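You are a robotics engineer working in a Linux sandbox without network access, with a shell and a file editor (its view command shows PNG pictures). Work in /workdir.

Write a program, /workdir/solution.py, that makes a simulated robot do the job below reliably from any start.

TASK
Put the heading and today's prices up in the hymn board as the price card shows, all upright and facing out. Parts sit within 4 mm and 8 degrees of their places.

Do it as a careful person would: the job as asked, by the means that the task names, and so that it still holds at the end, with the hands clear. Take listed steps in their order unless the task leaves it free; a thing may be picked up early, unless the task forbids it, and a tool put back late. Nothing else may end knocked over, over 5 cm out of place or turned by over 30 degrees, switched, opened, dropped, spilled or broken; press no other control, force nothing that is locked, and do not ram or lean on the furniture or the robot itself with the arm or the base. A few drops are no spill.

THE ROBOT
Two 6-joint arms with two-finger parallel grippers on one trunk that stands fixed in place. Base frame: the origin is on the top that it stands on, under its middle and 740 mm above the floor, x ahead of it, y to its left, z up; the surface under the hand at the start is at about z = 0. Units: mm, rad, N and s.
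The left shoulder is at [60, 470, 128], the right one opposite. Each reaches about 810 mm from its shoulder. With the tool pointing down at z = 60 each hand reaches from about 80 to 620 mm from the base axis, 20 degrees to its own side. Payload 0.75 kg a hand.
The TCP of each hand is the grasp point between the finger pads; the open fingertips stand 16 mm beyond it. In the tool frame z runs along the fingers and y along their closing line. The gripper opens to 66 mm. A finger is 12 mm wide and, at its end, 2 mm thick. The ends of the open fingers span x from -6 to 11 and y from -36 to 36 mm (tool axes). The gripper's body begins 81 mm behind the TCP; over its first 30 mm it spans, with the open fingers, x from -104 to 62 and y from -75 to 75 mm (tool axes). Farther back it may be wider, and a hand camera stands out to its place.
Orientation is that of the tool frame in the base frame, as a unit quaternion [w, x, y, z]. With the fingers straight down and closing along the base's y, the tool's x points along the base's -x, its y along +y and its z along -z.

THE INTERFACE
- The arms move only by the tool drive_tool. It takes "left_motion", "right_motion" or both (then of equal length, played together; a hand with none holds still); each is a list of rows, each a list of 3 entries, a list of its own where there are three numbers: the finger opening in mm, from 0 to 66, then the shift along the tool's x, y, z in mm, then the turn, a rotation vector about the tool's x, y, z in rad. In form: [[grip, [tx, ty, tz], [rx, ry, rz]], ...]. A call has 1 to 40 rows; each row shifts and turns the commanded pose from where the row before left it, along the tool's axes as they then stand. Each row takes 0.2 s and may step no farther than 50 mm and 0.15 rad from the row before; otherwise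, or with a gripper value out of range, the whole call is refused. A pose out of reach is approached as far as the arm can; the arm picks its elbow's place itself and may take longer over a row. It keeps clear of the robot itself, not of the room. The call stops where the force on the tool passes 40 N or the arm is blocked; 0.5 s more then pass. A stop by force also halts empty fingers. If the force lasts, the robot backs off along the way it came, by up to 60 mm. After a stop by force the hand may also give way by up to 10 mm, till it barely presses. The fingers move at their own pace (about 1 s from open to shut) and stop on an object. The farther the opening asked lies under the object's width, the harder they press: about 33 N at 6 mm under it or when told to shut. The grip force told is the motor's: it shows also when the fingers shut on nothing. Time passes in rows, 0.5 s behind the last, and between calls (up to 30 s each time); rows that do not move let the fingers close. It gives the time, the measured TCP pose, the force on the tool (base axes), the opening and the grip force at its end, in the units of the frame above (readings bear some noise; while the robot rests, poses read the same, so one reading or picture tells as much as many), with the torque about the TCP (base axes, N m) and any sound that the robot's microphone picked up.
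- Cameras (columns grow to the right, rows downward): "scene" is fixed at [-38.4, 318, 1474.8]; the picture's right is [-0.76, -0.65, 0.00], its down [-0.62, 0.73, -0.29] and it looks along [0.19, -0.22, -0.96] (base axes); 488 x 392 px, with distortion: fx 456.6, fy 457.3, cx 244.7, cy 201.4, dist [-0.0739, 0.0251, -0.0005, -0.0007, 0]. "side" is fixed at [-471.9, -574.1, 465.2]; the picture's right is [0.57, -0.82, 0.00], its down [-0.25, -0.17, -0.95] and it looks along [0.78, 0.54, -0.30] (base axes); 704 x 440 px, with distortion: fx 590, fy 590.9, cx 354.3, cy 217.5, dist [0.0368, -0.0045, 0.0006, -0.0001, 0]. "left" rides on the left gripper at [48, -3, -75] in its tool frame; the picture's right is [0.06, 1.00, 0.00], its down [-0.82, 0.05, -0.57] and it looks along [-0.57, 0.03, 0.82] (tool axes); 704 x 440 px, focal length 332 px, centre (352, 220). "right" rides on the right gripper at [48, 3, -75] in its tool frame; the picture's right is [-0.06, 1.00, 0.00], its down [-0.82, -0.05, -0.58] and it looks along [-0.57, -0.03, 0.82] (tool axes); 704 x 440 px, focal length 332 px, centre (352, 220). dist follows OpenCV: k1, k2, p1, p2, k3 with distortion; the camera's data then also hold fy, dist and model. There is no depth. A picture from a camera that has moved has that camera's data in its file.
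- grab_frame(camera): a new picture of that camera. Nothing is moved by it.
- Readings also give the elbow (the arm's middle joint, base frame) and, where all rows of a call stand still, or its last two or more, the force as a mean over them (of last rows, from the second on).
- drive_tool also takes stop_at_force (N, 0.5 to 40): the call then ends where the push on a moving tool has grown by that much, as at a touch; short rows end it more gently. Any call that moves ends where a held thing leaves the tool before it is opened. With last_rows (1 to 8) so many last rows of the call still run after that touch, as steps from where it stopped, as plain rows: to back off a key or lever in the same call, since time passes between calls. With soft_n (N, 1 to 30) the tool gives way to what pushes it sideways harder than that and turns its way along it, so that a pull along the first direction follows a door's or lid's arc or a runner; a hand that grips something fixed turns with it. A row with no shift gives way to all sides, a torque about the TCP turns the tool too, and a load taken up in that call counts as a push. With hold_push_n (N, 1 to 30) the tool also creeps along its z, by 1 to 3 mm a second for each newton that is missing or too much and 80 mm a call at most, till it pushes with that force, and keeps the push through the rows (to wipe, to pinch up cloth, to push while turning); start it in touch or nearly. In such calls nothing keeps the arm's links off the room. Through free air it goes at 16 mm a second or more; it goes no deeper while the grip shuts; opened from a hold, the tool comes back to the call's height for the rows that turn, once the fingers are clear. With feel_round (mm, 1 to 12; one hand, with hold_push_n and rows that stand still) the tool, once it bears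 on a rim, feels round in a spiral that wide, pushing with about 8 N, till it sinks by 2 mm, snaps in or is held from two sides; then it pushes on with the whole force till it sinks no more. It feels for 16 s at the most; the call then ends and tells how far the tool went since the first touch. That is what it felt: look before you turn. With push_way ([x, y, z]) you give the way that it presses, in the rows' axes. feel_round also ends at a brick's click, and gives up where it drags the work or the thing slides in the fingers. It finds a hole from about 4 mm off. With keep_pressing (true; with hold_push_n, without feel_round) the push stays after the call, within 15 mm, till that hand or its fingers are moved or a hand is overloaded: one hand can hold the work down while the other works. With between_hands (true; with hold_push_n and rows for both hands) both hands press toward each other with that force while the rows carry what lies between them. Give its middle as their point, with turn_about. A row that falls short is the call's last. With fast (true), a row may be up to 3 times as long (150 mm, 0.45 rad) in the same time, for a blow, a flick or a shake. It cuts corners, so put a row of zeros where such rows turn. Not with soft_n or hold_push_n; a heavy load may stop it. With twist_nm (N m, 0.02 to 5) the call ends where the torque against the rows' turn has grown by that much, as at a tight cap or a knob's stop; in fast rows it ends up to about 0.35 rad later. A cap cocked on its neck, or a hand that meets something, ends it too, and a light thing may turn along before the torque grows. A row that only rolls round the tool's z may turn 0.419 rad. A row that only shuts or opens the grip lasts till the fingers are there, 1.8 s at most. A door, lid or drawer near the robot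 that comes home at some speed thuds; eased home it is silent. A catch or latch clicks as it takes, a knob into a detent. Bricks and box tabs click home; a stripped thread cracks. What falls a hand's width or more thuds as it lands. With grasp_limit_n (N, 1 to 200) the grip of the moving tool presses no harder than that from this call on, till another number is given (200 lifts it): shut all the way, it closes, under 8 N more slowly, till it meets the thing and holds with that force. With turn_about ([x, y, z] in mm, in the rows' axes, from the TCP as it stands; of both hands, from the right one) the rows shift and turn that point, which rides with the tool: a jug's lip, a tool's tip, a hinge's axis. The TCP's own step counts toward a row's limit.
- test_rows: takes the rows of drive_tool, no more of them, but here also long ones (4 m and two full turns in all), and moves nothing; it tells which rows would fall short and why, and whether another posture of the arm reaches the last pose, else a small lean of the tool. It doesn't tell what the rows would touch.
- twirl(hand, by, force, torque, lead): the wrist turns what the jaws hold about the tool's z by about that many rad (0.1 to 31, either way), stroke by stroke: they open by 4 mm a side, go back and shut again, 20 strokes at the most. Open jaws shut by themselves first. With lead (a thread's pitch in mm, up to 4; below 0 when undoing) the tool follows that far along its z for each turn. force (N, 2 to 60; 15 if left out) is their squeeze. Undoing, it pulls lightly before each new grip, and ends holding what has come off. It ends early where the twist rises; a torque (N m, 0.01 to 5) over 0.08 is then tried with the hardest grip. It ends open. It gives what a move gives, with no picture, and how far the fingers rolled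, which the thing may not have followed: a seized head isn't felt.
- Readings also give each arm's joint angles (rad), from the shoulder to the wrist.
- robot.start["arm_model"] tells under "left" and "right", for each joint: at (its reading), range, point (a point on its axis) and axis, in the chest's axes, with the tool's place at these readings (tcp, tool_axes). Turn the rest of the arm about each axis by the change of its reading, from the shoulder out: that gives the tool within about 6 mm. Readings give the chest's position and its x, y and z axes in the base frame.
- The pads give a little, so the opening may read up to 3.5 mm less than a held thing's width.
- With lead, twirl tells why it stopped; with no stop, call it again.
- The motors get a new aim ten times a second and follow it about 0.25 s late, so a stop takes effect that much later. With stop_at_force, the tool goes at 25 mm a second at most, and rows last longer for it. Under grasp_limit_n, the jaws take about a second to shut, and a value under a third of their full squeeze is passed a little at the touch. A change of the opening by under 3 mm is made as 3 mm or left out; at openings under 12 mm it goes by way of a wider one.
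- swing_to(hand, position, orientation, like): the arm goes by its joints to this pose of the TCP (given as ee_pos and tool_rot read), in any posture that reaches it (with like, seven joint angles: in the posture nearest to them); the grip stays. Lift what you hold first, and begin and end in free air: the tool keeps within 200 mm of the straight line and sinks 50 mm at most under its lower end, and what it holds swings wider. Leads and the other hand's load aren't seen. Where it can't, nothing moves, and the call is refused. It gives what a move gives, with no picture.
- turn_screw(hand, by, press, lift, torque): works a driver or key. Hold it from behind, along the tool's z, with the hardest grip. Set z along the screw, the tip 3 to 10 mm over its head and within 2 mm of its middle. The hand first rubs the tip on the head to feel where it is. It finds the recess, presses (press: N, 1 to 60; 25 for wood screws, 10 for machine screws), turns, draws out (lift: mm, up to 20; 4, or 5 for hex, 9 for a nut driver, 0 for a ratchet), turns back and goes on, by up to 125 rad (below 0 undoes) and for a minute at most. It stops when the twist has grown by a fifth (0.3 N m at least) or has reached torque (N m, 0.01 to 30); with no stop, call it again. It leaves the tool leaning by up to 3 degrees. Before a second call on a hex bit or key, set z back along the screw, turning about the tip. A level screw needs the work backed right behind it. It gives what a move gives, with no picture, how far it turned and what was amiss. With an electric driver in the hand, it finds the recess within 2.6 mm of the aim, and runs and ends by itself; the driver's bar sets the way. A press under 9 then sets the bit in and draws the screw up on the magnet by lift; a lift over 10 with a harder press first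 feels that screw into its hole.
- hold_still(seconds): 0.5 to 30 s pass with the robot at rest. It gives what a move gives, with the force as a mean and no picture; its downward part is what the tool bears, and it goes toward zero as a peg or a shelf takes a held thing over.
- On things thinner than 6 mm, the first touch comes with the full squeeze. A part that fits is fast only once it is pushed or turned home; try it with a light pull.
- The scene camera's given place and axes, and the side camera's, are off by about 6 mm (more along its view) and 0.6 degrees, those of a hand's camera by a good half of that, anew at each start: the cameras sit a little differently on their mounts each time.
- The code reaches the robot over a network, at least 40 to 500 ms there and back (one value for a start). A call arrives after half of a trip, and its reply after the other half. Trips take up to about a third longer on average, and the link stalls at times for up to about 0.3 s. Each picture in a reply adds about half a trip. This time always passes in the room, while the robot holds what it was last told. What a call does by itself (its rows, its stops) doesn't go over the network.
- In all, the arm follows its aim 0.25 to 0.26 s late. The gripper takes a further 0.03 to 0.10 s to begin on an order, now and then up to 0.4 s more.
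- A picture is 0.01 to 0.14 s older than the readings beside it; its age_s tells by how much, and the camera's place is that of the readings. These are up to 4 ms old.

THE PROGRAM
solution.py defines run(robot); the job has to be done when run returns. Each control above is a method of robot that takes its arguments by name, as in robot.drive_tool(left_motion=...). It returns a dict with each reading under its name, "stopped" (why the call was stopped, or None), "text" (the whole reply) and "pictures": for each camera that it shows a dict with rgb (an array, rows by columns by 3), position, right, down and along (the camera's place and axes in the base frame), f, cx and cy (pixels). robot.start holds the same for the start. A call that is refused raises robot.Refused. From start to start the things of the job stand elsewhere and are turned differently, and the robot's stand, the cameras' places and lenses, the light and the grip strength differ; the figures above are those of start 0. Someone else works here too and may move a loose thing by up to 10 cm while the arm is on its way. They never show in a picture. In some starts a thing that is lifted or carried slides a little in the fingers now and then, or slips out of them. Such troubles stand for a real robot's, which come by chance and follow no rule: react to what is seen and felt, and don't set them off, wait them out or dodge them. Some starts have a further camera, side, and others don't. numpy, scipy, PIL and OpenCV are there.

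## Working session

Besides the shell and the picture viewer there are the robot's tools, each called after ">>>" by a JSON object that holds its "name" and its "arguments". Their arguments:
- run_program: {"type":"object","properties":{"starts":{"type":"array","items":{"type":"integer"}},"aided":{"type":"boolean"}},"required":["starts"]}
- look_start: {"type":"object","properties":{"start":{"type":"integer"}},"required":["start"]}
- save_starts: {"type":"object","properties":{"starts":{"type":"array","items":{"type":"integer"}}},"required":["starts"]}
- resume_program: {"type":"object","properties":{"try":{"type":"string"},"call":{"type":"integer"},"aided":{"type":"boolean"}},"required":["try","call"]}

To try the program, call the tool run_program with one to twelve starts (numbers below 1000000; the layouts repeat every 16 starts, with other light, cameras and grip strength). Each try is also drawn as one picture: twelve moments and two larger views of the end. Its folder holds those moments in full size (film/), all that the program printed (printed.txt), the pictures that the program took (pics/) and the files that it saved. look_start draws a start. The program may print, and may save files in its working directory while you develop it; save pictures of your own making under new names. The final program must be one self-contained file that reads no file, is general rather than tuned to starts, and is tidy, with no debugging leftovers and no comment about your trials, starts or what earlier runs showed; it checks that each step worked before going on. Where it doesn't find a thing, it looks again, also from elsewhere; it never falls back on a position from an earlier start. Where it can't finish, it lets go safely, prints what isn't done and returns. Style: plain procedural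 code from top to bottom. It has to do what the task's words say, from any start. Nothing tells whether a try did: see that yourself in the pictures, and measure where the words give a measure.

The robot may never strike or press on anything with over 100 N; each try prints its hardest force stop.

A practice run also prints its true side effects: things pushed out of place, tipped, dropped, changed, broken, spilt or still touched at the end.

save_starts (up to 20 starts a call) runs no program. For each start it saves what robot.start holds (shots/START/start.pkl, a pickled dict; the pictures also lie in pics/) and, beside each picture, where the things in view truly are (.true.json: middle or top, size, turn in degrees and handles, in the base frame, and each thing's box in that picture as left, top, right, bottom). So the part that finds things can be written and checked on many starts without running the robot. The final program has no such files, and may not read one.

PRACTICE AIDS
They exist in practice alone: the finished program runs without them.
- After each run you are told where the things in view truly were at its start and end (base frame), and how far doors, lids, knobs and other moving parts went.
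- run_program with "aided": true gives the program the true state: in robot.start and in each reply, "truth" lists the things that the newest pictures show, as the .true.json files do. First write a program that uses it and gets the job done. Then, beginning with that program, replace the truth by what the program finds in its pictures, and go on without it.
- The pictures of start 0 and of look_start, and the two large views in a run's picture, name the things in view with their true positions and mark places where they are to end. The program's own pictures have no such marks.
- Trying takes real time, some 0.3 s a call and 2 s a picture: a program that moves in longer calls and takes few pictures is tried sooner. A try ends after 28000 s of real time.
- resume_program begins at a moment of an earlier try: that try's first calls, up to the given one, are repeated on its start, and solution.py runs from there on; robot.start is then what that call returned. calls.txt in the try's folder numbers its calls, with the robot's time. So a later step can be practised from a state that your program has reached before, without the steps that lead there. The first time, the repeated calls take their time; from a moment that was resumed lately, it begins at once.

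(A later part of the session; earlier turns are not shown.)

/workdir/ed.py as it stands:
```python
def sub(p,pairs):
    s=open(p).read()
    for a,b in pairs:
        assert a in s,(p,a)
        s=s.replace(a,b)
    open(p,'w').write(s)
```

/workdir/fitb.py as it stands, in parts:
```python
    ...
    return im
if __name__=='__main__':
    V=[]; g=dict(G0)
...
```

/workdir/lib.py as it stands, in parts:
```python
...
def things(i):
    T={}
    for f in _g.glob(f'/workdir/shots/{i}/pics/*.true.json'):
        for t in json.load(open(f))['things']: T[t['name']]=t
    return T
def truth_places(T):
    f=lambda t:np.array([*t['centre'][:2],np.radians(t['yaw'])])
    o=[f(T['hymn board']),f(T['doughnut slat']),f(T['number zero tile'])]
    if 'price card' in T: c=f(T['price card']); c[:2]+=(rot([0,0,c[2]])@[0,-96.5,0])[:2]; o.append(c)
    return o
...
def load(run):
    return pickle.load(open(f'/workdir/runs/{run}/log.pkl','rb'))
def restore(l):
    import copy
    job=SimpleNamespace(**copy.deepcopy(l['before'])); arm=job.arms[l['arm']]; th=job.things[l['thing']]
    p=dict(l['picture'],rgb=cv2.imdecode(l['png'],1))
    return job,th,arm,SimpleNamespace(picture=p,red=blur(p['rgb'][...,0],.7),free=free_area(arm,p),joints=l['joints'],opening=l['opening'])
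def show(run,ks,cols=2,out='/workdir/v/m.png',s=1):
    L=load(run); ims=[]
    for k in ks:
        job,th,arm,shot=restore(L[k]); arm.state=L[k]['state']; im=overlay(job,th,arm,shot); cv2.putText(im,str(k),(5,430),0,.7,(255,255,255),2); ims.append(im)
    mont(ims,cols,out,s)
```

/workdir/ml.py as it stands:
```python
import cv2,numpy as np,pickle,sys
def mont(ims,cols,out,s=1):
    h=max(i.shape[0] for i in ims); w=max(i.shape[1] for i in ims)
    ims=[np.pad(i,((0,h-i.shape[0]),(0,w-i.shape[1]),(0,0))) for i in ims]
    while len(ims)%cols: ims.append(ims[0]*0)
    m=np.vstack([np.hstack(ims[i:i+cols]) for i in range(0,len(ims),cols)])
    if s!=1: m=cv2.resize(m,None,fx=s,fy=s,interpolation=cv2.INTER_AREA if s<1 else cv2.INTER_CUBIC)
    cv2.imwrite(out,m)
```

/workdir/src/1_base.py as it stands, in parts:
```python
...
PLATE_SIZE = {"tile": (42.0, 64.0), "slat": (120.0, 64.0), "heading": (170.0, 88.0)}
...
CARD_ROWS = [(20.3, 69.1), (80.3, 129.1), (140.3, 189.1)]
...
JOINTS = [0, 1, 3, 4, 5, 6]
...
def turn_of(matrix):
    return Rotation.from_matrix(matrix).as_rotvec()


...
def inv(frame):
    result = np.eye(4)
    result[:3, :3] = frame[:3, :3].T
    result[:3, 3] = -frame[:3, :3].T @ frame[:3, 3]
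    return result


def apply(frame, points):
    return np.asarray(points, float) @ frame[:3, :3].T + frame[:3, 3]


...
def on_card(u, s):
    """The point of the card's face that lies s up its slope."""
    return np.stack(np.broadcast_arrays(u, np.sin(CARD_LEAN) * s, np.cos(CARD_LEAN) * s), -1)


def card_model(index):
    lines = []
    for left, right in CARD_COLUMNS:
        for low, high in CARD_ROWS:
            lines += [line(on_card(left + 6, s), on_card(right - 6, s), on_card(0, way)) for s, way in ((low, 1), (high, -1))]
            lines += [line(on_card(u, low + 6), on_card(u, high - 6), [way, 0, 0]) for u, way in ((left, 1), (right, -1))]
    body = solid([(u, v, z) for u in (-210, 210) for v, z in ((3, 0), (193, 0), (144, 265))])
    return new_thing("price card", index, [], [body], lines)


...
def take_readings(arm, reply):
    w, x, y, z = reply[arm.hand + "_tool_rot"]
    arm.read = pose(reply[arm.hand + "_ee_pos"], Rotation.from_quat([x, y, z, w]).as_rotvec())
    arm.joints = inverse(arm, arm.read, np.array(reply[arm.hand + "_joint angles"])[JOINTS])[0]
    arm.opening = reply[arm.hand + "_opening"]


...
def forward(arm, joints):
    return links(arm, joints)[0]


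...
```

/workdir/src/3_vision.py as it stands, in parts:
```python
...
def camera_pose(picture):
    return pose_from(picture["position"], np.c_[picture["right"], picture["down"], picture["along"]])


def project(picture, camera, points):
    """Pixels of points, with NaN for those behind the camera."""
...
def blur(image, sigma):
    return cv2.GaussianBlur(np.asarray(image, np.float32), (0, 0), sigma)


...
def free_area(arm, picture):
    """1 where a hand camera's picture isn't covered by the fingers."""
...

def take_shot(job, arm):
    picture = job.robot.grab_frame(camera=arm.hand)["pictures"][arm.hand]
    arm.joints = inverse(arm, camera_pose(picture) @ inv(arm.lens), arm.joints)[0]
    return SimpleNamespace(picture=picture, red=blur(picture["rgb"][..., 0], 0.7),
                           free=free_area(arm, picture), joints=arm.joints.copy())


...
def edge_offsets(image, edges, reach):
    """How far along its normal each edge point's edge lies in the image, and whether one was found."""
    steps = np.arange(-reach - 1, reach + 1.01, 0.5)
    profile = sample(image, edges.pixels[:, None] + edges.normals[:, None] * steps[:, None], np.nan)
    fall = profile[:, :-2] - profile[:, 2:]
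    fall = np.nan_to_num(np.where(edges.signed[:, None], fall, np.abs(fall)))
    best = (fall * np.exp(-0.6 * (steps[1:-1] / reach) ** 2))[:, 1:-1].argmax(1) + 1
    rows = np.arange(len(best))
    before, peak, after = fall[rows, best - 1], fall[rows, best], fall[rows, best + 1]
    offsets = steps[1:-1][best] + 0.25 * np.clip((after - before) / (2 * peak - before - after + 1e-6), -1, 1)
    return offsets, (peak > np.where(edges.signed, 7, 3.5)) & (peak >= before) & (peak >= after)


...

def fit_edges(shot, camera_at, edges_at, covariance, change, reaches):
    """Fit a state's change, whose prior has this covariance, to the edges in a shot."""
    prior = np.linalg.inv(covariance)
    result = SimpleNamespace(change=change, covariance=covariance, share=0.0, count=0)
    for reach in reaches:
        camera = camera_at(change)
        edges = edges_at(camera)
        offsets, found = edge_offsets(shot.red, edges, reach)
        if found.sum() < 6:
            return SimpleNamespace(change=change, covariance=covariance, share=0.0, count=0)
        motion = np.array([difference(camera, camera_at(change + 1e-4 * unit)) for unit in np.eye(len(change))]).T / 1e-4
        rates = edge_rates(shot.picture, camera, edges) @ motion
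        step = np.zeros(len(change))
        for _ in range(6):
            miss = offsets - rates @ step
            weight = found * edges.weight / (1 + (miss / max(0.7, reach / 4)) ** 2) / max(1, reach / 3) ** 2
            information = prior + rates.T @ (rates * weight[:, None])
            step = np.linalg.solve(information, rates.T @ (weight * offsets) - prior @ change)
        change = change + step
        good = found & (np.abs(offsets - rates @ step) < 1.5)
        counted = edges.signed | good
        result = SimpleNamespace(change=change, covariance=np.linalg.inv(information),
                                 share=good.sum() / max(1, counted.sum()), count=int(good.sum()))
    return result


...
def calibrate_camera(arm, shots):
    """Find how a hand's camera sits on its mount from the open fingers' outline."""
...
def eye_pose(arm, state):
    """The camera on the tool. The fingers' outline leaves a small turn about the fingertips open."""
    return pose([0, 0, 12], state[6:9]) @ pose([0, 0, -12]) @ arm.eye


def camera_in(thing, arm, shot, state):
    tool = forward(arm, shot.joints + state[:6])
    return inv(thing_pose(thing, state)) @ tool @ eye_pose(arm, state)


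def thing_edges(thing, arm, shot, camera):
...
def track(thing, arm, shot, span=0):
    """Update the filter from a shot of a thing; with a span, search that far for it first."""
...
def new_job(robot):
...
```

```bash
cd /workdir; for i in 5 7 10; do grep -v drive runs/006_start$i/dev.txt | grep -v scene | cut -c1-140; done; cat > t_b.py <<'E'
from lib import *
def rect(shot,cam,P):
    px=np.nan_to_num(project(shot.picture,cam,P)).astype(np.float32)
    im=cv2.remap(shot.picture['rgb'][:,:,::-1],px[...,0],px[...,1],cv2.INTER_CUBIC); return (255*(im/255.)**.6).astype(np.uint8)
rows=[]
for i in (5,7,10):
    L=load(f'006_start{i}'); ims=[]; n={1:0,2:0,3:0}
    for l in L:
        job,th,arm,shot=restore(l); arm.state=l['state']; cam=camera_in(th,arm,shot,arm.state); k=l['thing']
        if k==0: continue
        j=n[k]; n[k]+=1
        if k==3:
            lo,hi=CARD_ROWS[j]
            ims.append(rect(shot,cam,on_card(np.arange(-160,130,.75)[None],np.linspace(hi+4,lo-4,80)[:,None])))
        else:
            for sl in ([th.slots[4-j]] if k==1 else th.slots[6-3*j:9-3*j]):
                if sl.kind=='heading': continue
                w=PLATE_SIZE[sl.kind][0]/2+3
                ims.append(rect(shot,cam,apply(sl.frame,np.stack(np.broadcast_arrays(np.arange(-w,w,.75)[None],-3,np.linspace(68,8,80)[:,None]),-1))))
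    rows+= [np.hstack(ims[:13]),np.hstack(ims[13:])]
mont(rows,1,'v/m.png')
E
python t_b.py
```

```text
calib left True [-3.5 -1.7  2.6] 3 0.78 [ 48.5  -2.3 -74.8]
  track#0 left hymn board 60 True share 0.88 n 817 sur 1.5 at [-171.2  -12.2  285.8] jump [-7.4  6.9  4. ] [-1.2 -2.1  2.7]
  track#1 left hymn board 60 True share 0.90 n 793 sur 1.8 at [-163.4  -72.2  282.1] jump [ 0.8 -0.  -0.9] [-0.1 -0.1  0. ]
  track#2 left hymn board 60 True share 0.82 n 714 sur 7.3 at [-215.6  -44.9  258. ] jump [ 0.7  1.1 -0.7] [-0.6 -0.  -0.1]
  track#3 left slat rack 60 True share 0.74 n 130 sur 1.7 at [ -3.4  51.4 153.8] jump [-0.6 12.8 -1.3] [-0.3  0.2 -1. ]
  track#4 left slat rack 0 True share 0.72 n 134 sur 2.1 at [ -0.7 -12.6 156.1] jump [1.3 0.  0.5] [0. 0. 0.]
  track#5 left slat rack 0 True share 0.71 n 164 sur 2.1 at [ -1.2 -59.7 156.9] jump [ 0.9 -0.2  0.6] [-0. -0.  0.]
  track#6 left slat rack 0 True share 0.71 n 191 sur 1.4 at [  -2.4 -110.3  155.1] jump [ 0.8 -0.   0.5] [ 0. -0.  0.]
  track#7 left slat rack 0 True share 0.68 n 210 sur 1.9 at [  -0.4 -145.7  163.3] jump [ 0.7 -0.1  0.5] [ 0.  -0.1 -0. ]
    route False 0.7s
    route False 0.6s
    route False 0.6s
    route False 0.6s
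calib right True [ 2.5 -0.5 -8. ] 3 0.75 [ 48.6   2.9 -74.3]
  track#8 right hymn board 60 True share 0.94 n 917 sur 0.6 at [181.8  -8.8 272.7] jump [-5.1  6.9  0.9] [-0.7  0.6  0.1]
  track#9 right hymn board 60 True share 0.93 n 862 sur 1.8 at [152.3 -73.3 279.8] jump [-1.1 -0.5 -1. ] [ 0.1 -0.5 -0.1]
  track#10 right hymn board 60 True share 0.92 n 943 sur 4.4 at [203.7 -49.3 254.1] jump [ 0.5  0.4 -1.1] [-0.1  0.1 -0. ]
  track#11 right number rack 60 True share 0.89 n 186 sur 1.0 at [  4.5  13.8 154.7] jump [ 2.2 13.5 -0. ] [-0.   0.  -1.7]
  track#12 right number rack 0 True share 0.85 n 309 sur 2.6 at [  5.  -60.9 154.9] jump [ 1.6  0.2 -0. ] [0.  0.1 0.1]
  track#13 right number rack 0 True share 0.86 n 309 sur 2.5 at [   4.1 -120.2  155.7] jump [ 1.2 -0.2  0.1] [ 0. -0. -0.]
  track#14 right price card 60 True share 0.68 n 273 sur 3.0 at [-17.  -71.5 202.2] jump [-4.3 12.9 -3.3] [-0.4  0.1 -1.7]
  track#15 right price card 0 True share 0.67 n 304 sur 2.3 at [-14.1 -58.4 255.8] jump [ 0.   0.  -1.2] [-0.   0.1  0.2]
  track#16 right price card 0 True share 0.71 n 270 sur 3.5 at [-12.3 -30.3 308.3] jump [ 0.2  0.3 -2.2] [-0.  -0.1  0.1]
cpu 17.474692262
calib left True [ 5.1  2.1 -2.6] 3 0.89 [ 46.6  -3.3 -74.7]
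  track#0 left hymn board 60 True share 0.93 n 920 sur 1.2 at [-159.5  -16.7  285.2] jump [ 6.2 -1.6 -0.2] [ 2.4  0.4 -3.5]
  track#1 left hymn board 60 True share 0.92 n 845 sur 2.2 at [-151.   -78.9  278.4] jump [-1.3 -0.5 -0.8] [-0.5 -0.1 -0.2]
  track#2 left hymn board 60 True share 0.93 n 904 sur 2.3 at [-204.2  -54.5  250.9] jump [-0.1  0.6 -0.3] [-0.2 -0.1 -0.1]
  track#3 left slat rack 60 True share 0.88 n 192 sur 1.2 at [ 10.4  30.8 153.5] jump [12.4 -7.1  0.7] [ 0.1 -0.1  0.2]
  track#4 left slat rack 0 True share 0.89 n 193 sur 0.4 at [ -2.1 -12.4 153.5] jump [-0. -0. -0.] [ 0. -0. -0.]
  track#5 left slat rack 0 True share 0.87 n 228 sur 1.4 at [ -3.2 -62.  153.2] jump [-0.5  0.3 -0.2] [ 0.  -0.  -0.1]
  track#6 left slat rack 0 True share 0.84 n 255 sur 1.2 at [  -3.4 -112.   153.2] jump [ 0.   0.3 -0.1] [ 0.1 -0.  -0.1]
  track#7 left slat rack 0 True share 0.85 n 207 sur 0.3 at [  -2.9 -146.3  162.6] jump [-0.1  0.  -0.1] [-0.  0.  0.]
    route False 0.8s
    route False 0.7s
    route False 0.8s
    route False 0.7s
    route False 1.4s
    route False 1.0s
    route False 1.0s
calib right False [0. 0. 0.] 3 0.58 [ 47.2   3.5 -74.3]
calib right True [ 2.8 -2.7 -1.7] 4 0.81 [ 47.2   3.5 -74.3]
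  track#8 right hymn board 60 False share 0.56 n 347 sur 5.9 at [209.9 -13.2 293.4] jump [0. 0. 0.] [0. 0. 0.]
  track#9 right hymn board 60 True share 0.84 n 749 sur 1.8 at [ 214.8 -136.6  269.7] jump [  1.1 -20.4   3.2] [-4.1  3.5 -3.2]
  track#10 right hymn board 60 True share 0.87 n 784 sur 1.0 at [211.2 -69.1 261.1] jump [1.1 0.7 1.1] [ 0.3  0.5 -0.2]
  track#11 right hymn board 60 True share 0.82 n 672 sur 3.3 at [186.9   4.  278. ] jump [-0.2  0.4  0.3] [-0.   0.  -0.1]
  track#12 right number rack 60 False share 0.54 n 151 sur 1.0 at [  1.6  -3.3 155.2] jump [0. 0. 0.] [0. 0. 0.]
  track#13 right number rack 60 False share 0.53 n 211 sur 1.0 at [  4.1 -63.6 153.5] jump [0. 0. 0.] [0. 0. 0.]
  track#14 right number rack 60 False share 0.46 n 166 sur 1.2 at [   4.9 -121.9  155.6] jump [0. 0. 0.] [0. 0. 0.]
  track#15 right price card 60 False share 0.50 n 198 sur 1.8 at [-12.1 -87.8 205. ] jump [0. 0. 0.] [0. 0. 0.]
  track#16 right price card 0 False share 0.31 n 136 sur 2.1 at [-10.2 -59.1 256. ] jump [0. 0. 0.] [0. 0. 0.]
  track#17 right price card 0 False share 0.35 n 143 sur 3.6 at [-10.8 -31.4 309.6] jump [0. 0. 0.] [0. 0. 0.]
cpu 25.802642456
calib left True [-0.7  0.1  0.4] 3 0.81 [ 47.1  -3.2 -74.8]
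  track#0 left hymn board 60 True share 0.92 n 863 sur 2.0 at [-169.9  -47.   289.7] jump [ -6.4 -32.9   4.2] [-1.9 -2.5  2.3]
  track#1 left hymn board 60 True share 0.92 n 899 sur 1.6 at [-165.5 -110.4  281.5] jump [-0.5 -0.5 -0.3] [-0.3 -0.2 -0.1]
  track#2 left hymn board 60 True share 0.92 n 890 sur 1.9 at [-216.7  -83.8  256.9] jump [-0.2  0.2 -0.2] [-0.1 -0.1 -0. ]
  track#3 left slat rack 60 True share 0.85 n 179 sur 0.9 at [  3.8  26.7 152.6] jump [  7.5 -11.3   0.3] [ 0.1 -0.  -0.4]
  track#4 left slat rack 0 True share 0.86 n 161 sur 1.3 at [ -3.6 -11.2 153.5] jump [-0.4 -0.1  0.3] [ 0. -0. -0.]
  track#5 left slat rack 0 True share 0.86 n 202 sur 1.2 at [ -2.5 -61.6 153.8] jump [-0.1 -0.3  0.1] [ 0.  0. -0.]
  track#6 left slat rack 0 True share 0.82 n 220 sur 1.2 at [  -4.8 -111.3  153.4] jump [-0.  -0.1 -0.2] [0.1 0.1 0. ]
  track#7 left slat rack 0 True share 0.81 n 176 sur 1.6 at [  -4.4 -163.1  155.6] jump [ 0.  -0.2  0.2] [0.1 0.  0. ]
calib right True [ 2.9 -4.1 -0.1] 3 0.83 [ 47.6   3.3 -74.3]
  track#8 right hymn board 60 True share 0.90 n 766 sur 2.4 at [165.2 -36.3 281.6] jump [  1.  -20.9  -1.6] [ 1.5 -3.6  4.5]
  track#9 right hymn board 60 True share 0.89 n 795 sur 0.8 at [157.2 -94.6 278.6] jump [ 0.6 -0.5 -0. ] [-0.1  0.3  0.1]
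  track#10 right hymn board 60 True share 0.87 n 764 sur 7.7 at [210.1 -74.5 246.8] jump [-0.1  1.4 -0.7] [-0.6  0.2  0.1]
  track#11 right number rack 60 True share 0.66 n 175 sur 1.2 at [  5.5  -0.4 153.4] jump [ 1.9 -0.8 -0.2] [-0.1 -0.2  1.1]
  track#12 right number rack 0 False share 0.61 n 222 sur 2.5 at [  2.7 -61.6 155.1] jump [0. 0. 0.] [0. 0. 0.]
  track#13 right number rack 0 True share 0.65 n 235 sur 2.6 at [ -18.4 -118.9  156.2] jump [-1.6 -1.2  1. ] [-0.1  0.  -0. ]
  track#14 right price card 60 False share 0.56 n 227 sur 2.8 at [-11.7 -86.3 203.5] jump [0. 0. 0.] [0. 0. 0.]
  track#15 right price card 0 False share 0.53 n 230 sur 3.8 at [-12.6 -59.5 256.3] jump [0. 0. 0.] [0. 0. 0.]
  track#16 right price card 0 False share 0.57 n 193 sur 3.3 at [-12.6 -30.  311. ] jump [0. 0. 0.] [0. 0. 0.]
cpu 15.084183393
```

View /workdir/v/m.png

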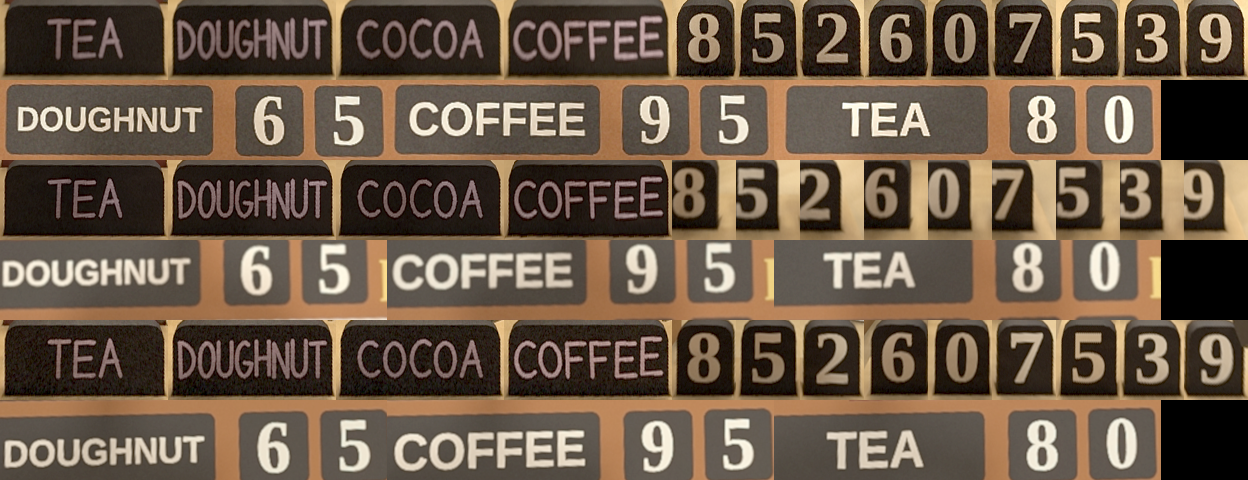

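```bash
cd /workdir; cat > t_lens.py <<'E'
from lib import *
for i in (0,4,8):
    D=pickle.load(open(f'runs/004_start{i}/log.pkl','rb')); S=pickle.load(open(f'shots/{i}/start.pkl','rb'))
    job=new_job(SimpleNamespace(start=S))
    for arm in job.arms:
        Ls=[l for l in D['LOG'] if l.get('h')==arm.hand]; X=[]
        F=forward(arm,np.array(S[arm.hand+'_joint angles'])[JOINTS]); a=(inv(F)@camera_pose(S['pictures'][arm.hand]))[:3,3]
        for l in Ls:
            take_readings(arm,l['r']); X.append((inv(arm.read)@camera_pose(l['pic']))[:3,3])
        print(i,arm.hand,'start',arm.lens[:3,3],a,'later',np.mean(X,0),turn_of(arm.lens[:3,:3])*1000)
for i in (5,7,10):
    L=load(f'006_start{i}')
    for h in (0,1):
        X=[]
        for l in L:
            if l['arm']==h and l['thing']: a=l['before']['arms'][h]; X.append((inv(a.read)@camera_pose(l['picture']))[:3,3])
        print(i,h,a.lens[:3,3],np.mean(X,0))
show('006_start7',[8,9,12,13,15,4])
E
python t_lens.py
```

```text
0 left start [ 48.63  -2.83 -74.89] [ 48.69  -2.94 -74.59] later [ 47.8   -3.81 -74.66] [-490.1  -460.98 1459.47]
0 right start [ 48.57   2.5  -74.18] [ 48.07   2.42 -73.94] later [ 48.43   3.29 -74.31] [-469.41 -498.76 1575.71]
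4 left start [ 46.93  -2.69 -74.6 ] [ 47.03  -2.61 -74.6 ] later [ 48.35  -1.83 -74.62] [-488.5  -462.19 1459.19]
4 right start [ 47.42   3.45 -73.92] [ 47.29   3.68 -74.08] later [ 47.45   2.59 -74.24] [-469.58 -497.67 1574.86]
8 left start [ 47.96  -3.86 -74.76] [ 48.03  -4.37 -74.9 ] later [ 46.95  -2.66 -74.56] [-489.58 -461.72 1460.45]
8 right start [ 47.54   2.55 -74.39] [ 47.51   2.72 -74.38] later [ 48.17   2.23 -74.35] [-470.36 -499.31 1573.57]
5 0 [ 48.48  -2.34 -74.76] [ 48.43  -2.2  -74.81]
5 1 [ 48.57   2.89 -74.29] [ 48.5    3.08 -74.54]
7 0 [ 46.59  -3.28 -74.71] [ 46.97  -3.58 -74.41]
7 1 [ 47.17   3.53 -74.26] [ 47.54   3.26 -74.09]
10 0 [ 47.11  -3.21 -74.76] [ 47.05  -2.91 -74.45]
10 1 [ 47.63   3.34 -74.28] [ 47.77   3.3  -74.11]
```

View /workdir/v/m.png

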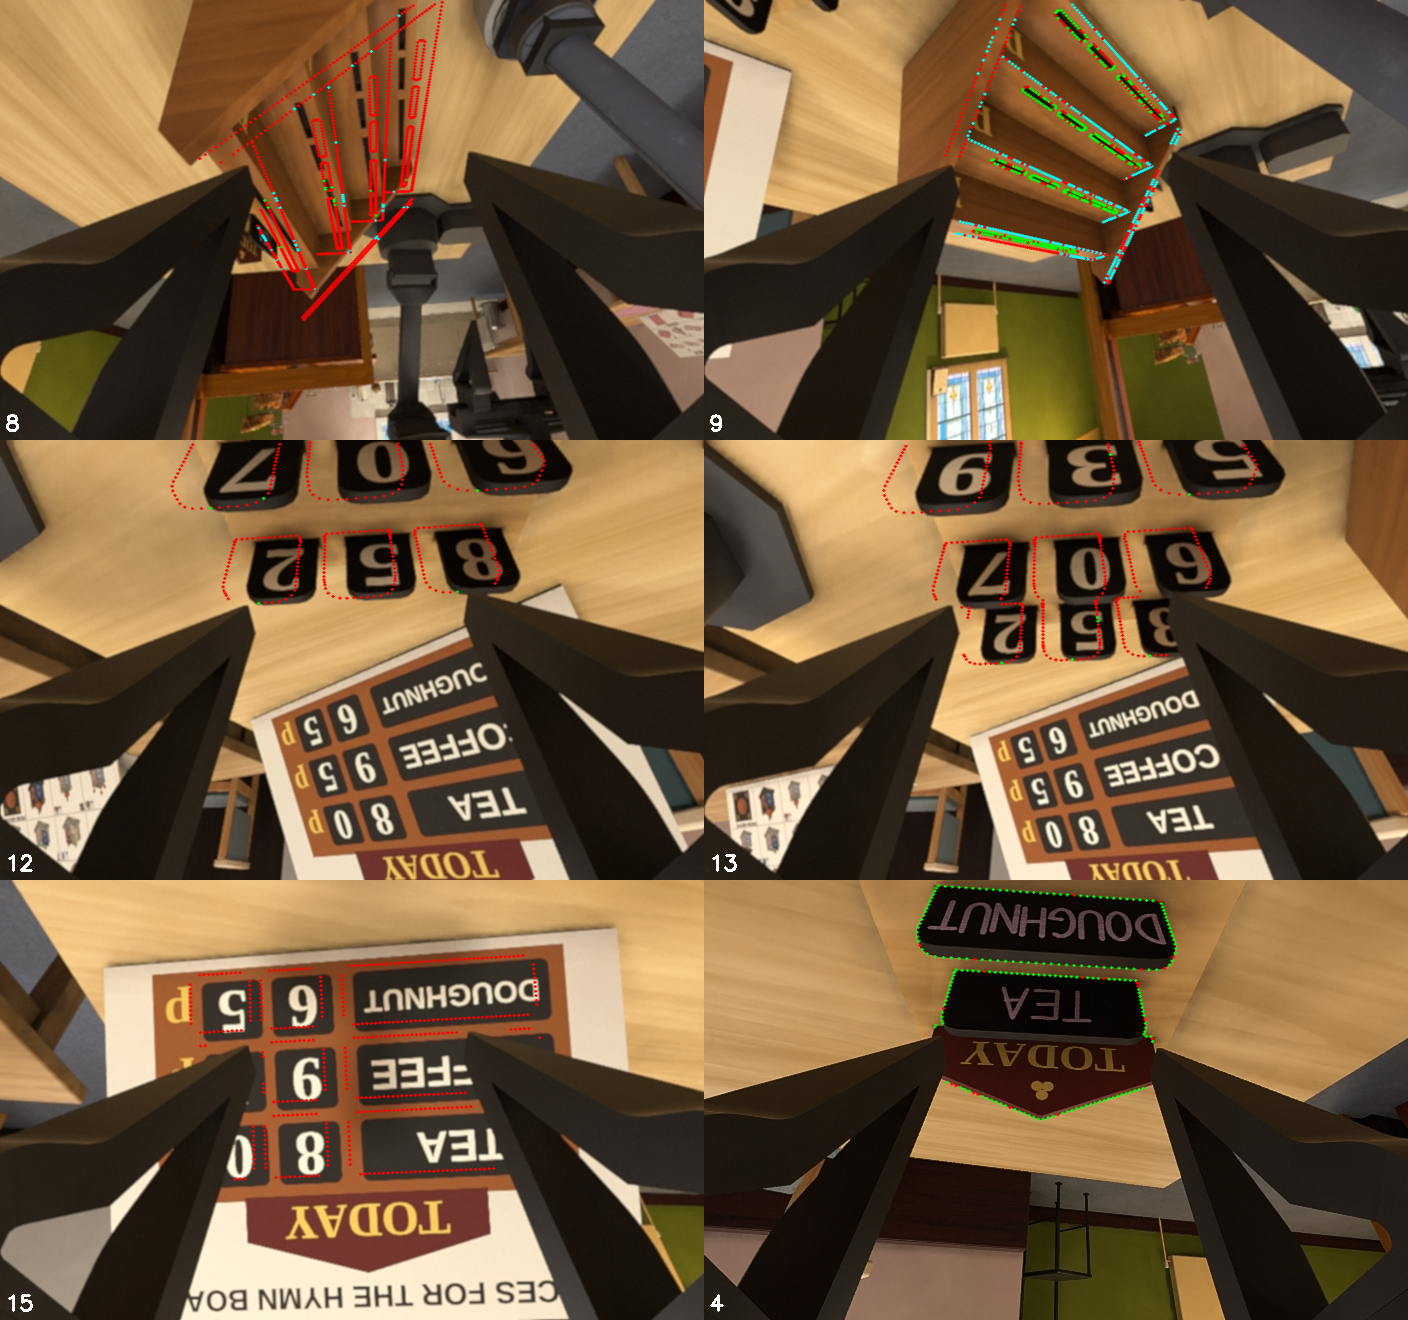

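```bash
cd /workdir; cat > t_g.py <<'E'
from lib import *
L=load('005_start0')
X=[(inv(l['before']['arms'][0].read)@camera_pose(l['picture']))[:3,3] for l in L[3:8]]; print(L[3]['before']['arms'][0].lens[:3,3],np.mean(X,0))
_fit=fit_edges; FITS=[]
def fit2(*a):
    r=_fit(*a); FITS.append(r); return r
track.__globals__['fit_edges']=fit2
for i in (5,7,10):
    L=load(f'006_start{i}')
    for k in (2,5,10,13,15):
        job,th,arm,shot=restore(L[k]); FITS.clear(); st=arm.state.copy(); track(th,arm,shot,60); f=max(FITS,key=lambda e:e.count*e.share)
        st[np.r_[:9,th.index]]+=f.change; e=thing_edges(th,arm,shot,camera_in(th,arm,shot,st)); o=''
        for g in (1,1.5,2.2):
            off,fd=edge_offsets(blur(255*(shot.picture['rgb'][...,0]/255)**g,.7),e,4); m=fd&e.signed&(e.weight!=2)
            o+=' | g%.1f found %.2f med %.2f mad %.2f'%(g,m.sum()/(e.signed&(e.weight!=2)).sum(),np.median(off[m]),np.median(abs(off[m]-np.median(off[m]))))
        print(i,arm.hand,th.name[:6],o)
E
python t_g.py
```

```text
[ 48.63  -2.83 -74.89] [ 48.75  -3.4  -74.95]
5 left hymn b  | g1.0 found 0.89 med 0.25 mad 0.24 | g1.5 found 0.87 med 0.04 mad 0.26 | g2.2 found 0.93 med -0.20 mad 0.27
5 left slat r  | g1.0 found 0.93 med 0.30 mad 0.16 | g1.5 found 0.90 med 0.05 mad 0.19 | g2.2 found 0.93 med -0.12 mad 0.21
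5 right hymn b  | g1.0 found 0.96 med 0.10 mad 0.18 | g1.5 found 0.96 med -0.00 mad 0.17 | g2.2 found 0.97 med -0.10 mad 0.18
5 right number  | g1.0 found 0.98 med 0.24 mad 0.18 | g1.5 found 0.96 med 0.14 mad 0.20 | g2.2 found 0.97 med 0.05 mad 0.21
5 right price   | g1.0 found 0.92 med -0.49 mad 0.46 | g1.5 found 0.89 med -0.54 mad 0.45 | g2.2 found 0.92 med -0.63 mad 0.42
7 left hymn b  | g1.0 found 0.95 med 0.05 mad 0.19 | g1.5 found 0.96 med -0.09 mad 0.22 | g2.2 found 0.94 med -0.21 mad 0.23
7 left slat r  | g1.0 found 0.96 med 0.01 mad 0.16 | g1.5 found 0.97 med -0.06 mad 0.17 | g2.2 found 0.97 med -0.13 mad 0.20
7 right hymn b  | g1.0 found 0.93 med 0.31 mad 0.16 | g1.5 found 0.94 med 0.06 mad 0.14 | g2.2 found 0.94 med -0.13 mad 0.18
7 right number  | g1.0 found 0.79 med 0.41 mad 0.41 | g1.5 found 0.82 med 0.16 mad 0.39 | g2.2 found 0.84 med -0.03 mad 0.44
7 right price   | g1.0 found 0.74 med -0.19 mad 0.37 | g1.5 found 0.80 med -0.36 mad 0.39 | g2.2 found 0.84 med -0.54 mad 0.44
10 left hymn b  | g1.0 found 0.94 med 0.11 mad 0.21 | g1.5 found 0.95 med -0.03 mad 0.20 | g2.2 found 0.93 med -0.17 mad 0.21
10 left slat r  | g1.0 found 0.98 med 0.08 mad 0.15 | g1.5 found 0.97 med -0.02 mad 0.21 | g2.2 found 0.95 med -0.09 mad 0.24
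10 right hymn b  | g1.0 found 0.91 med 0.24 mad 0.26 | g1.5 found 0.94 med 0.09 mad 0.27 | g2.2 found 0.90 med -0.11 mad 0.25
10 right number  | g1.0 found 0.86 med 0.48 mad 0.37 | g1.5 found 0.90 med 0.21 mad 0.35 | g2.2 found 0.88 med -0.01 mad 0.40
10 right price   | g1.0 found 0.84 med -0.31 mad 0.39 | g1.5 found 0.85 med -0.39 mad 0.41 | g2.2 found 0.92 med -0.52 mad 0.44
```

```bash
cd /workdir; python - <<'E'
from ed import sub
sub('src/3_vision.py',[('''    best = (fall * np.exp(-0.6 * (steps[1:-1] / reach) ** 2))[:, 1:-1].argmax(1) + 1
''','''    peaks = fall * (fall == maximum_filter(fall, (1, 3)))
    best = (peaks * np.exp(-0.6 * (steps[1:-1] / reach) ** 2))[:, 1:-1].argmax(1) + 1
'''),
('''    return offsets, (peak > np.where(edges.signed, 7, 3.5)) & (peak >= before) & (peak >= after)''','''    return offsets, peaks[rows, best] > np.where(edges.signed, 5, 3)'''),
('''    return SimpleNamespace(picture=picture, red=blur(picture["rgb"][..., 0], 0.7),
                           free=free_area(arm, picture), joints=arm.joints.copy())
''','''    return new_shot(arm, picture)
'''),
('''def take_shot(''','''def new_shot(arm, picture):
    """A hand camera's picture, with its red part brought to an even brightness."""
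    red = picture["rgb"][..., 0].astype(float)
    red = blur(220 * (red / max(60, np.percentile(red, 92))) ** 1.5, 0.7)
    return SimpleNamespace(picture=picture, red=red, free=free_area(arm, picture), joints=arm.joints.copy())


def take_shot('''),
])
sub('src/1_base.py',[('on_card(0, way)) for s','on_card(0, way), weight=0.05)\n                      for s'),('[way, 0, 0]) for u','[way, 0, 0], weight=0.05)\n                      for u')])
sub('lib.py',[("    return job,th,arm,SimpleNamespace(picture=p,red=blur(p['rgb'][...,0],.7),free=free_area(arm,p),joints=l['joints'],opening=l['opening'])","    arm.joints=l['joints']; return job,th,arm,new_shot(arm,p)")])
E
cat > t_a.py <<'E'
from lib import *
import sys
_fit=fit_edges; FITS=[]
def fit2(*a):
    r=_fit(*a); FITS.append(r); return r
track.__globals__['fit_edges']=fit2
Q=np.array([.002,.002,.002,.004,.003,.004])
def replay(run,i,pr=True):
    L=load(run); S=pickle.load(open(f'shots/{i%16}/start.pkl','rb')); job=new_job(SimpleNamespace(start=S)); tp=truth_places(things(i%16))+[0]; out=[]
    for h,arm in enumerate(job.arms):
        o=[l for l in L if l['arm']==h][0]['before']['arms'][h]
        arm.lens=o.lens; arm.eye=o.lens; arm.state=o.state; arm.covariance[range(9,21),range(9,21)]=np.tile([18**2,18**2,.05**2],4); arm.joints=o.joints
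        sh=[new_shot(arm,dict(l['picture'],rgb=cv2.imdecode(l['png'],1))) for l in L if l['arm']==h][:3]
        print(calibrate_camera(arm,sh),FITS[-1].share,arm.eye[:3,3]-o.eye[:3,3])
    for l in L:
        arm=job.arms[l['arm']]; th=job.things[l['thing']]; p=dict(l['picture'],rgb=cv2.imdecode(l['png'],1))
        arm.covariance[range(6),range(6)]+=.0006**2+Q**2*np.linalg.norm(arm.joints-l['joints']); arm.joints=l['joints']
        shot=new_shot(arm,p)
        b=camera_in(th,arm,shot,arm.state)@inv(eye_pose(arm,arm.state)); FITS.clear()
        ok=track(th,arm,shot,60 if arm.covariance[th.index[0],th.index[0]]>300 else 0); f=max(FITS,key=lambda e:e.count*e.share)
        a=camera_in(th,arm,shot,arm.state)@inv(eye_pose(arm,arm.state))
        np.set_printoptions(precision=1)
        if pr: print(arm.hand[0],th.name[:4],int(ok),'%.2f %d sur %.1f'%(f.share,f.count,f.surprise),a[:3,3]-b[:3,3],np.degrees(arm.state[:9]),(arm.state[th.index]-tp[l['thing']])*[1,1,57.3],arm.joints)
        out.append((th,arm,shot,camera_in(th,arm,shot,arm.state)))
    return out
if __name__=='__main__':
    for i in (5,7,10): replay(f'006_start{i}',i)
E
python t_a.py
```

```text
True 1.0 [-0.02 -0.   -0.16]
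True 0.9166666666666666 [ 0.02 -0.02 -0.  ]
l hymn 1 1.00 1080 sur 1.5 [-7.4  7.   3.6] [-0.  -0.1 -0.2  2.1 -0.3  3.1  0.  -0.1 -0. ] [ 3.5 -7.5  0.1] [ 0.6 -0.3  1.7  0.2  1.6 -1.1]
l hymn 1 1.00 961 sur 1.1 [ 0.9 -0.5 -0.8] [ 0.   0.  -0.2  2.2 -0.   2.3  0.  -0.1 -0. ] [ 0.4 -7.3 -0.8] [ 0.9 -0.6  1.9  0.1  1.4 -0.2]
l hymn 1 1.00 1009 sur 1.2 [ 0.1  0.1 -0.5] [-0.  -0.2  0.   2.3 -0.1  1.9  0.  -0.  -0. ] [-1.4 -7.  -1.1] [ 0.3 -0.6  2.1  0.5  1.4 -1.2]
l slat 1 0.99 175 sur 1.2 [-0.7 12.1 -0.5] [-0.  -0.2  0.1  2.5  0.1  1.8 -0.   0.1 -0. ] [-0.7 -4.4 -0.5] [ 0.2 -0.4  2.2 -0.2  0.9  0.4]
l slat 1 0.98 183 sur 0.6 [-0.2  0.3  0. ] [-0.1 -0.2  0.1  2.5  0.   1.8 -0.   0.1 -0. ] [-1.1 -4.5 -0.4] [ 0.4 -0.6  2.4 -0.2  1.   0.5]
l slat 1 0.99 229 sur 0.4 [ 0.1 -0.   0.2] [-0.1 -0.2  0.   2.6  0.   1.9 -0.   0.1 -0. ] [-1.  -4.7 -0.4] [ 0.5 -0.7  2.5 -0.3  1.1  0.7]
l slat 1 0.99 264 sur 0.4 [0.  0.1 0.2] [-0.1 -0.2  0.   2.6  0.   1.9 -0.   0.1 -0. ] [-1.  -4.7 -0.4] [ 0.8 -0.9  2.5 -0.4  1.3  1. ]
l slat 1 1.00 307 sur 0.8 [ 0.3 -0.   0.3] [-0.1 -0.2 -0.1  2.6  0.   1.9 -0.   0.1 -0. ] [-0.9 -4.7 -0.4] [ 0.9 -0.9  2.5 -0.2  1.5  1. ]
r hymn 1 1.00 1073 sur 0.6 [-5.2  6.9  0.9] [-0.   0.1 -0.1  0.6 -0.5  0.6 -0.  -0.   0. ] [ 8.2  2.9 -0.7] [ 1.1 -0.1  1.5  0.1  1.3 -0.3]
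r hymn 1 1.00 974 sur 1.7 [-1.3 -0.7 -0.9] [ 0.1  0.9 -1.   0.8  0.  -0.4 -0.1 -0.3 -0. ] [4.8 6.5 0.5] [ 1.4  0.1  1.3 -0.2  1.5  0.6]
r hymn 1 1.00 1074 sur 1.5 [ 0.8  0.7 -1. ] [ 0.   0.4 -0.4  0.7 -0.1 -0.  -0.  -0.3 -0. ] [5.4 4.1 0.1] [ 1.3 -0.2  1.8 -0.1  1.   0.2]
r numb 1 0.99 207 sur 1.3 [ 1.3 12.6 -0.2] [ 0.   0.4 -0.3  0.8 -0.3  0.  -0.1 -0.2 -0. ] [2.1 2.8 0.7] [ 0.9 -0.2  2.1 -0.2  0.9  0.5]
r numb 1 0.99 358 sur 1.3 [ 0.8  0.2 -0.3] [ 0.   0.2 -0.1  0.9 -0.4  0.2 -0.  -0.1 -0. ] [1.2 2.7 0.4] [ 1.  -0.4  2.3 -0.2  1.   0.6]
r numb 1 0.99 358 sur 0.9 [ 0.4 -0.2  0.1] [ 0.   0.3 -0.2  0.9 -0.4  0.3  0.  -0.1 -0. ] [1.4 3.2 0.3] [ 1.2 -0.6  2.4 -0.3  1.1  0.8]
r pric 1 0.77 310 sur 1.6 [-3.5 10.8 -2. ] [ 0.   0.5 -0.1  0.8 -0.3  0.4 -0.  -0.1 -0. ] [ 485.5 -320.2  -74.1] [ 0.4 -0.2  1.9 -0.1  1.   0.2]
r pric 1 0.78 351 sur 1.0 [ 0.3  0.4 -0.7] [ 0.1  0.6 -0.1  1.  -0.3  0.4 -0.  -0.1 -0. ] [ 484.8 -319.8  -74.4] [ 0.4 -0.2  1.7 -0.1  1.2  0.1]
r pric 1 0.78 303 sur 0.8 [ 0.1 -0.2 -0.5] [ 0.1  0.6 -0.1  1.  -0.3  0.4 -0.  -0.2 -0. ] [ 485.  -319.6  -74.4] [ 0.4 -0.   1.4 -0.1  1.4  0.1]
True 0.9722222222222222 [ 0.   0.  -0.1]
True 0.8888888888888888 [ 0.   0.  -0.2]
l hymn 1 1.00 1066 sur 1.2 [ 6.2 -1.6 -0.3] [ 0.   0.  -0.  -1.5 -0.3 -3.8 -0.   0.   0. ] [ 8.3  2.4 -0.9] [ 1.  -0.6  1.9  0.1  1.6 -0.4]
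l hymn 1 1.00 1003 sur 1.5 [-1.7 -0.4 -1.1] [ 0.  -0.   0.2 -1.5 -0.4 -2.7 -0.2  0.1  0. ] [11.9  3.2  0.4] [ 1.6 -0.6  2.  -0.2  1.5  0.7]
l hymn 1 1.00 1050 sur 1.0 [-0.3  0.2  1. ] [-0.   0.1  0.1 -1.5 -0.5 -2.7 -0.2  0.2  0. ] [12.3  2.1  0.4] [ 1.3 -1.   2.3 -0.1  1.3  0.1]
l slat 1 0.99 217 sur 1.1 [13.4 -7.6  0.2] [-0.   0.1  0.1 -1.4 -0.7 -2.7 -0.2  0.2  0. ] [ 3.2  3.3 -0.2] [ 0.3 -0.4  2.3 -0.2  1.   0.6]
l slat 1 0.99 215 sur 0.5 [-0.1 -0.  -0.1] [-0.   0.1  0.1 -1.3 -0.7 -2.7 -0.2  0.3  0. ] [ 3.3  3.  -0.1] [ 0.3 -0.6  2.4 -0.2  1.   0.7]
l slat 1 0.99 258 sur 1.2 [-0.7  0.1 -0.3] [ 0.  -0.   0.2 -1.4 -0.7 -2.6 -0.2  0.3  0. ] [2.9 2.7 0. ] [ 0.5 -0.7  2.5 -0.2  1.1  0.9]
l slat 1 0.99 303 sur 0.8 [-0.   0.1 -0.3] [ 0.  -0.1  0.3 -1.4 -0.7 -2.7 -0.2  0.3  0. ] [2.7 2.7 0. ] [ 0.8 -0.9  2.5 -0.3  1.3  1.2]
l slat 1 1.00 243 sur 0.3 [-0.1 -0.1 -0.1] [ 0.  -0.1  0.3 -1.4 -0.7 -2.6 -0.2  0.3  0. ] [2.7 2.7 0. ] [ 0.9 -0.9  2.5 -0.2  1.5  1.2]
r hymn 1 0.92 762 sur 8.2 [  0.8 -64.7 -45.1] [  0.    3.4   5.8   5.3 -10.   -3.9   0.1  -0.5  -0. ] [43.  35.1  4.6] [ 1.1 -0.1  1.5  0.2  1.4 -0.6]
r hymn 0 0.31 197 sur 2.5 [0. 0. 0.] [  0.    3.4   5.8   5.3 -10.   -3.9   0.1  -0.5  -0. ] [43.  35.1  4.6] [ 1.6 -0.4  1.9 -0.3  1.1  0.6]
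r hymn 1 0.88 768 sur 6.2 [-4.7  2.9 -0.9] [ -0.    3.2   6.5   5.8 -11.2  -3.5  -0.3  -0.7  -0. ] [42.5 29.8  4.2] [ 1.3 -0.3  1.9  0.1  1.  -0.2]
r hymn 1 0.95 674 sur 6.9 [ 0.7 -4.2  0.5] [  0.5   2.    7.5   4.3 -10.4  -3.4  -0.6  -0.9  -0. ] [42.4 23.8  4. ] [ 1.   0.   1.4  0.3  1.4 -0.9]
r numb 0 0.16 45 sur 3.9 [0. 0. 0.] [  0.5   2.    7.5   4.3 -10.4  -3.4  -0.6  -0.9  -0. ] [-3.5 -6.5  1. ] [ 1.3 -0.1  2.  -0.4  1.4  1.8]
r numb 0 0.20 53 sur 2.4 [0. 0. 0.] [  0.5   2.    7.5   4.3 -10.4  -3.4  -0.6  -0.9  -0. ] [-3.5 -6.5  1. ] [ 1.5 -0.1  2.  -0.4  1.4  1.9]
r numb 0 0.26 64 sur 2.4 [0. 0. 0.] [  0.5   2.    7.5   4.3 -10.4  -3.4  -0.6  -0.9  -0. ] [-3.5 -6.5  1. ] [ 1.7 -0.   1.9 -0.4  1.5  2.1]
r pric 0 0.32 118 sur 2.7 [0. 0. 0.] [  0.5   2.    7.5   4.3 -10.4  -3.4  -0.6  -0.9  -0. ] [ 6.  -2.8  0. ] [ 0.6 -0.3  2.1 -0.2  1.1  0.3]
r pric 0 0.56 219 sur 3.6 [0. 0. 0.] [  0.5   2.    7.5   4.3 -10.4  -3.4  -0.6  -0.9  -0. ] [ 6.  -2.8  0. ] [ 0.5 -0.3  1.8 -0.2  1.3  0.3]
r pric 0 0.62 277 sur 4.0 [0. 0. 0.] [  0.5   2.    7.5   4.3 -10.4  -3.4  -0.6  -0.9  -0. ] [ 6.  -2.8  0. ] [ 0.5 -0.2  1.5 -0.2  1.4  0.2]
True 1.0 [ 0.  -0.  -0.1]
True 1.0 [ 0.   0.  -0.2]
l hymn 1 1.00 1033 sur 2.0 [ -6.4 -32.9   4. ] [ 0.  -0.3  0.1  2.7 -1.   1.1  0.  -0.1 -0. ] [ 0.4 -5.6 -1.6] [ 1.   0.   1.4  0.1  1.5 -0.6]
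l hymn 1 1.00 1058 sur 1.1 [-0.6 -0.9 -0.5] [ 0.1 -0.1 -0.1  2.7 -0.9  1.7 -0.1 -0.1 -0. ] [ 3. -6. -1.] [ 1.3 -0.1  1.5 -0.1  1.4  0.3]
l hymn 1 1.00 1060 sur 1.5 [-0.7  0.4  0.3] [-0.  -0.4  0.2  2.7 -1.   1.6 -0.1 -0.1 -0. ] [ 2.3 -5.7 -1.1] [ 1.  -0.4  2.   0.2  1.  -0.4]
l slat 1 0.99 209 sur 1.0 [  8.9 -12.2  -0.6] [-0.  -0.4  0.2  2.9 -1.   1.5 -0.1 -0.  -0. ] [ 1.2 -2.2 -0.8] [ 1.1 -0.3  2.2 -0.4  1.2  1.2]
l slat 1 0.99 186 sur 1.3 [-0.7 -0.2  0.3] [-0.  -0.2  0.1  2.9 -1.   1.7 -0.2 -0.1 -0. ] [ 1.4 -3.5 -0.5] [ 1.3 -0.4  2.2 -0.4  1.2  1.4]
l slat 1 0.99 233 sur 0.7 [-0.  -0.3 -0. ] [ 0.  -0.1 -0.1  2.9 -1.   1.8 -0.2 -0.1 -0. ] [ 1.7 -4.  -0.5] [ 1.5 -0.4  2.3 -0.4  1.3  1.6]
l slat 1 0.98 262 sur 0.7 [-0.1  0.  -0.3] [ 0.  -0.  -0.   2.9 -0.9  1.7 -0.1 -0.1 -0. ] [ 1.8 -4.  -0.5] [ 1.7 -0.4  2.3 -0.4  1.4  1.8]
l slat 1 1.00 215 sur 0.9 [-0.1 -0.2  0.1] [ 0.   0.1 -0.1  2.9 -0.9  1.8 -0.1 -0.1 -0. ] [ 1.9 -4.3 -0.5] [ 1.9 -0.4  2.2 -0.4  1.4  2. ]
r hymn 1 1.00 983 sur 2.4 [  0.7 -20.8  -1.8] [ 0.  -0.1 -0.1 -2.7  2.7 -4.9  0.   0.1 -0. ] [ 0.1 -3.2  0.3] [ 0.8 -0.3  1.7  0.2  1.5 -0.7]
r hymn 1 1.00 1029 sur 0.7 [ 0.5 -0.7 -0.2] [ 0.   0.  -0.2 -2.7  2.6 -4.1  0.   0.1 -0. ] [ 3.2 -3.2 -0.4] [ 1.2 -0.4  1.9 -0.1  1.4  0.2]
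r hymn 1 1.00 1062 sur 0.8 [ 0.2  0.1 -0.1] [ 0.   0.1 -0.2 -2.7  2.6 -4.   0.1  0.1 -0. ] [ 4.2 -3.2 -0.7] [ 0.7 -0.7  2.2  0.3  1.2 -0.6]
r numb 1 0.98 259 sur 0.5 [ 2.9 -1.7 -0.3] [ 0.   0.1 -0.2 -2.6  2.6 -4.   0.1  0.1 -0. ] [-5.9 -5.8 -0.5] [ 0.7 -0.6  2.4 -0.2  1.   0.7]
r numb 1 0.98 360 sur 0.6 [ 0.2  0.  -0.1] [-0.   0.1 -0.2 -2.5  2.7 -3.9  0.1  0.1 -0. ] [-6.2 -5.8 -0.6] [ 1.  -0.8  2.5 -0.3  1.2  1. ]
r numb 1 0.96 350 sur 1.1 [0.2 0.  0.6] [-0.   0.  -0.3 -2.5  2.8 -3.9  0.1  0.1 -0. ] [-6.5 -5.9 -0.6] [ 1.4 -0.7  2.4 -0.3  1.4  1.8]
r pric 1 0.75 302 sur 2.0 [-4.8 11.5 -2. ] [-0.1  0.3 -0.2 -2.3  2.9 -3.8  0.1  0.1 -0. ] [-4.8 -9.1 -1.1] [ 0.5 -0.4  2.1 -0.2  1.1  0.8]
r pric 1 0.87 382 sur 1.0 [-0.1  1.1 -0.8] [-0.1  0.4 -0.1 -2.4  2.8 -3.8  0.1  0.1 -0. ] [-5.3 -9.3 -0.9] [ 0.5 -0.4  1.9 -0.2  1.2  0.7]
r pric 1 0.83 280 sur 0.9 [ 0.2 -0.2 -0.5] [-0.1  0.4 -0.1 -2.5  2.9 -3.8  0.1  0.1 -0. ] [-5.  -9.5 -0.8] [ 0.4 -0.2  1.6 -0.1  1.4  0.6]
```

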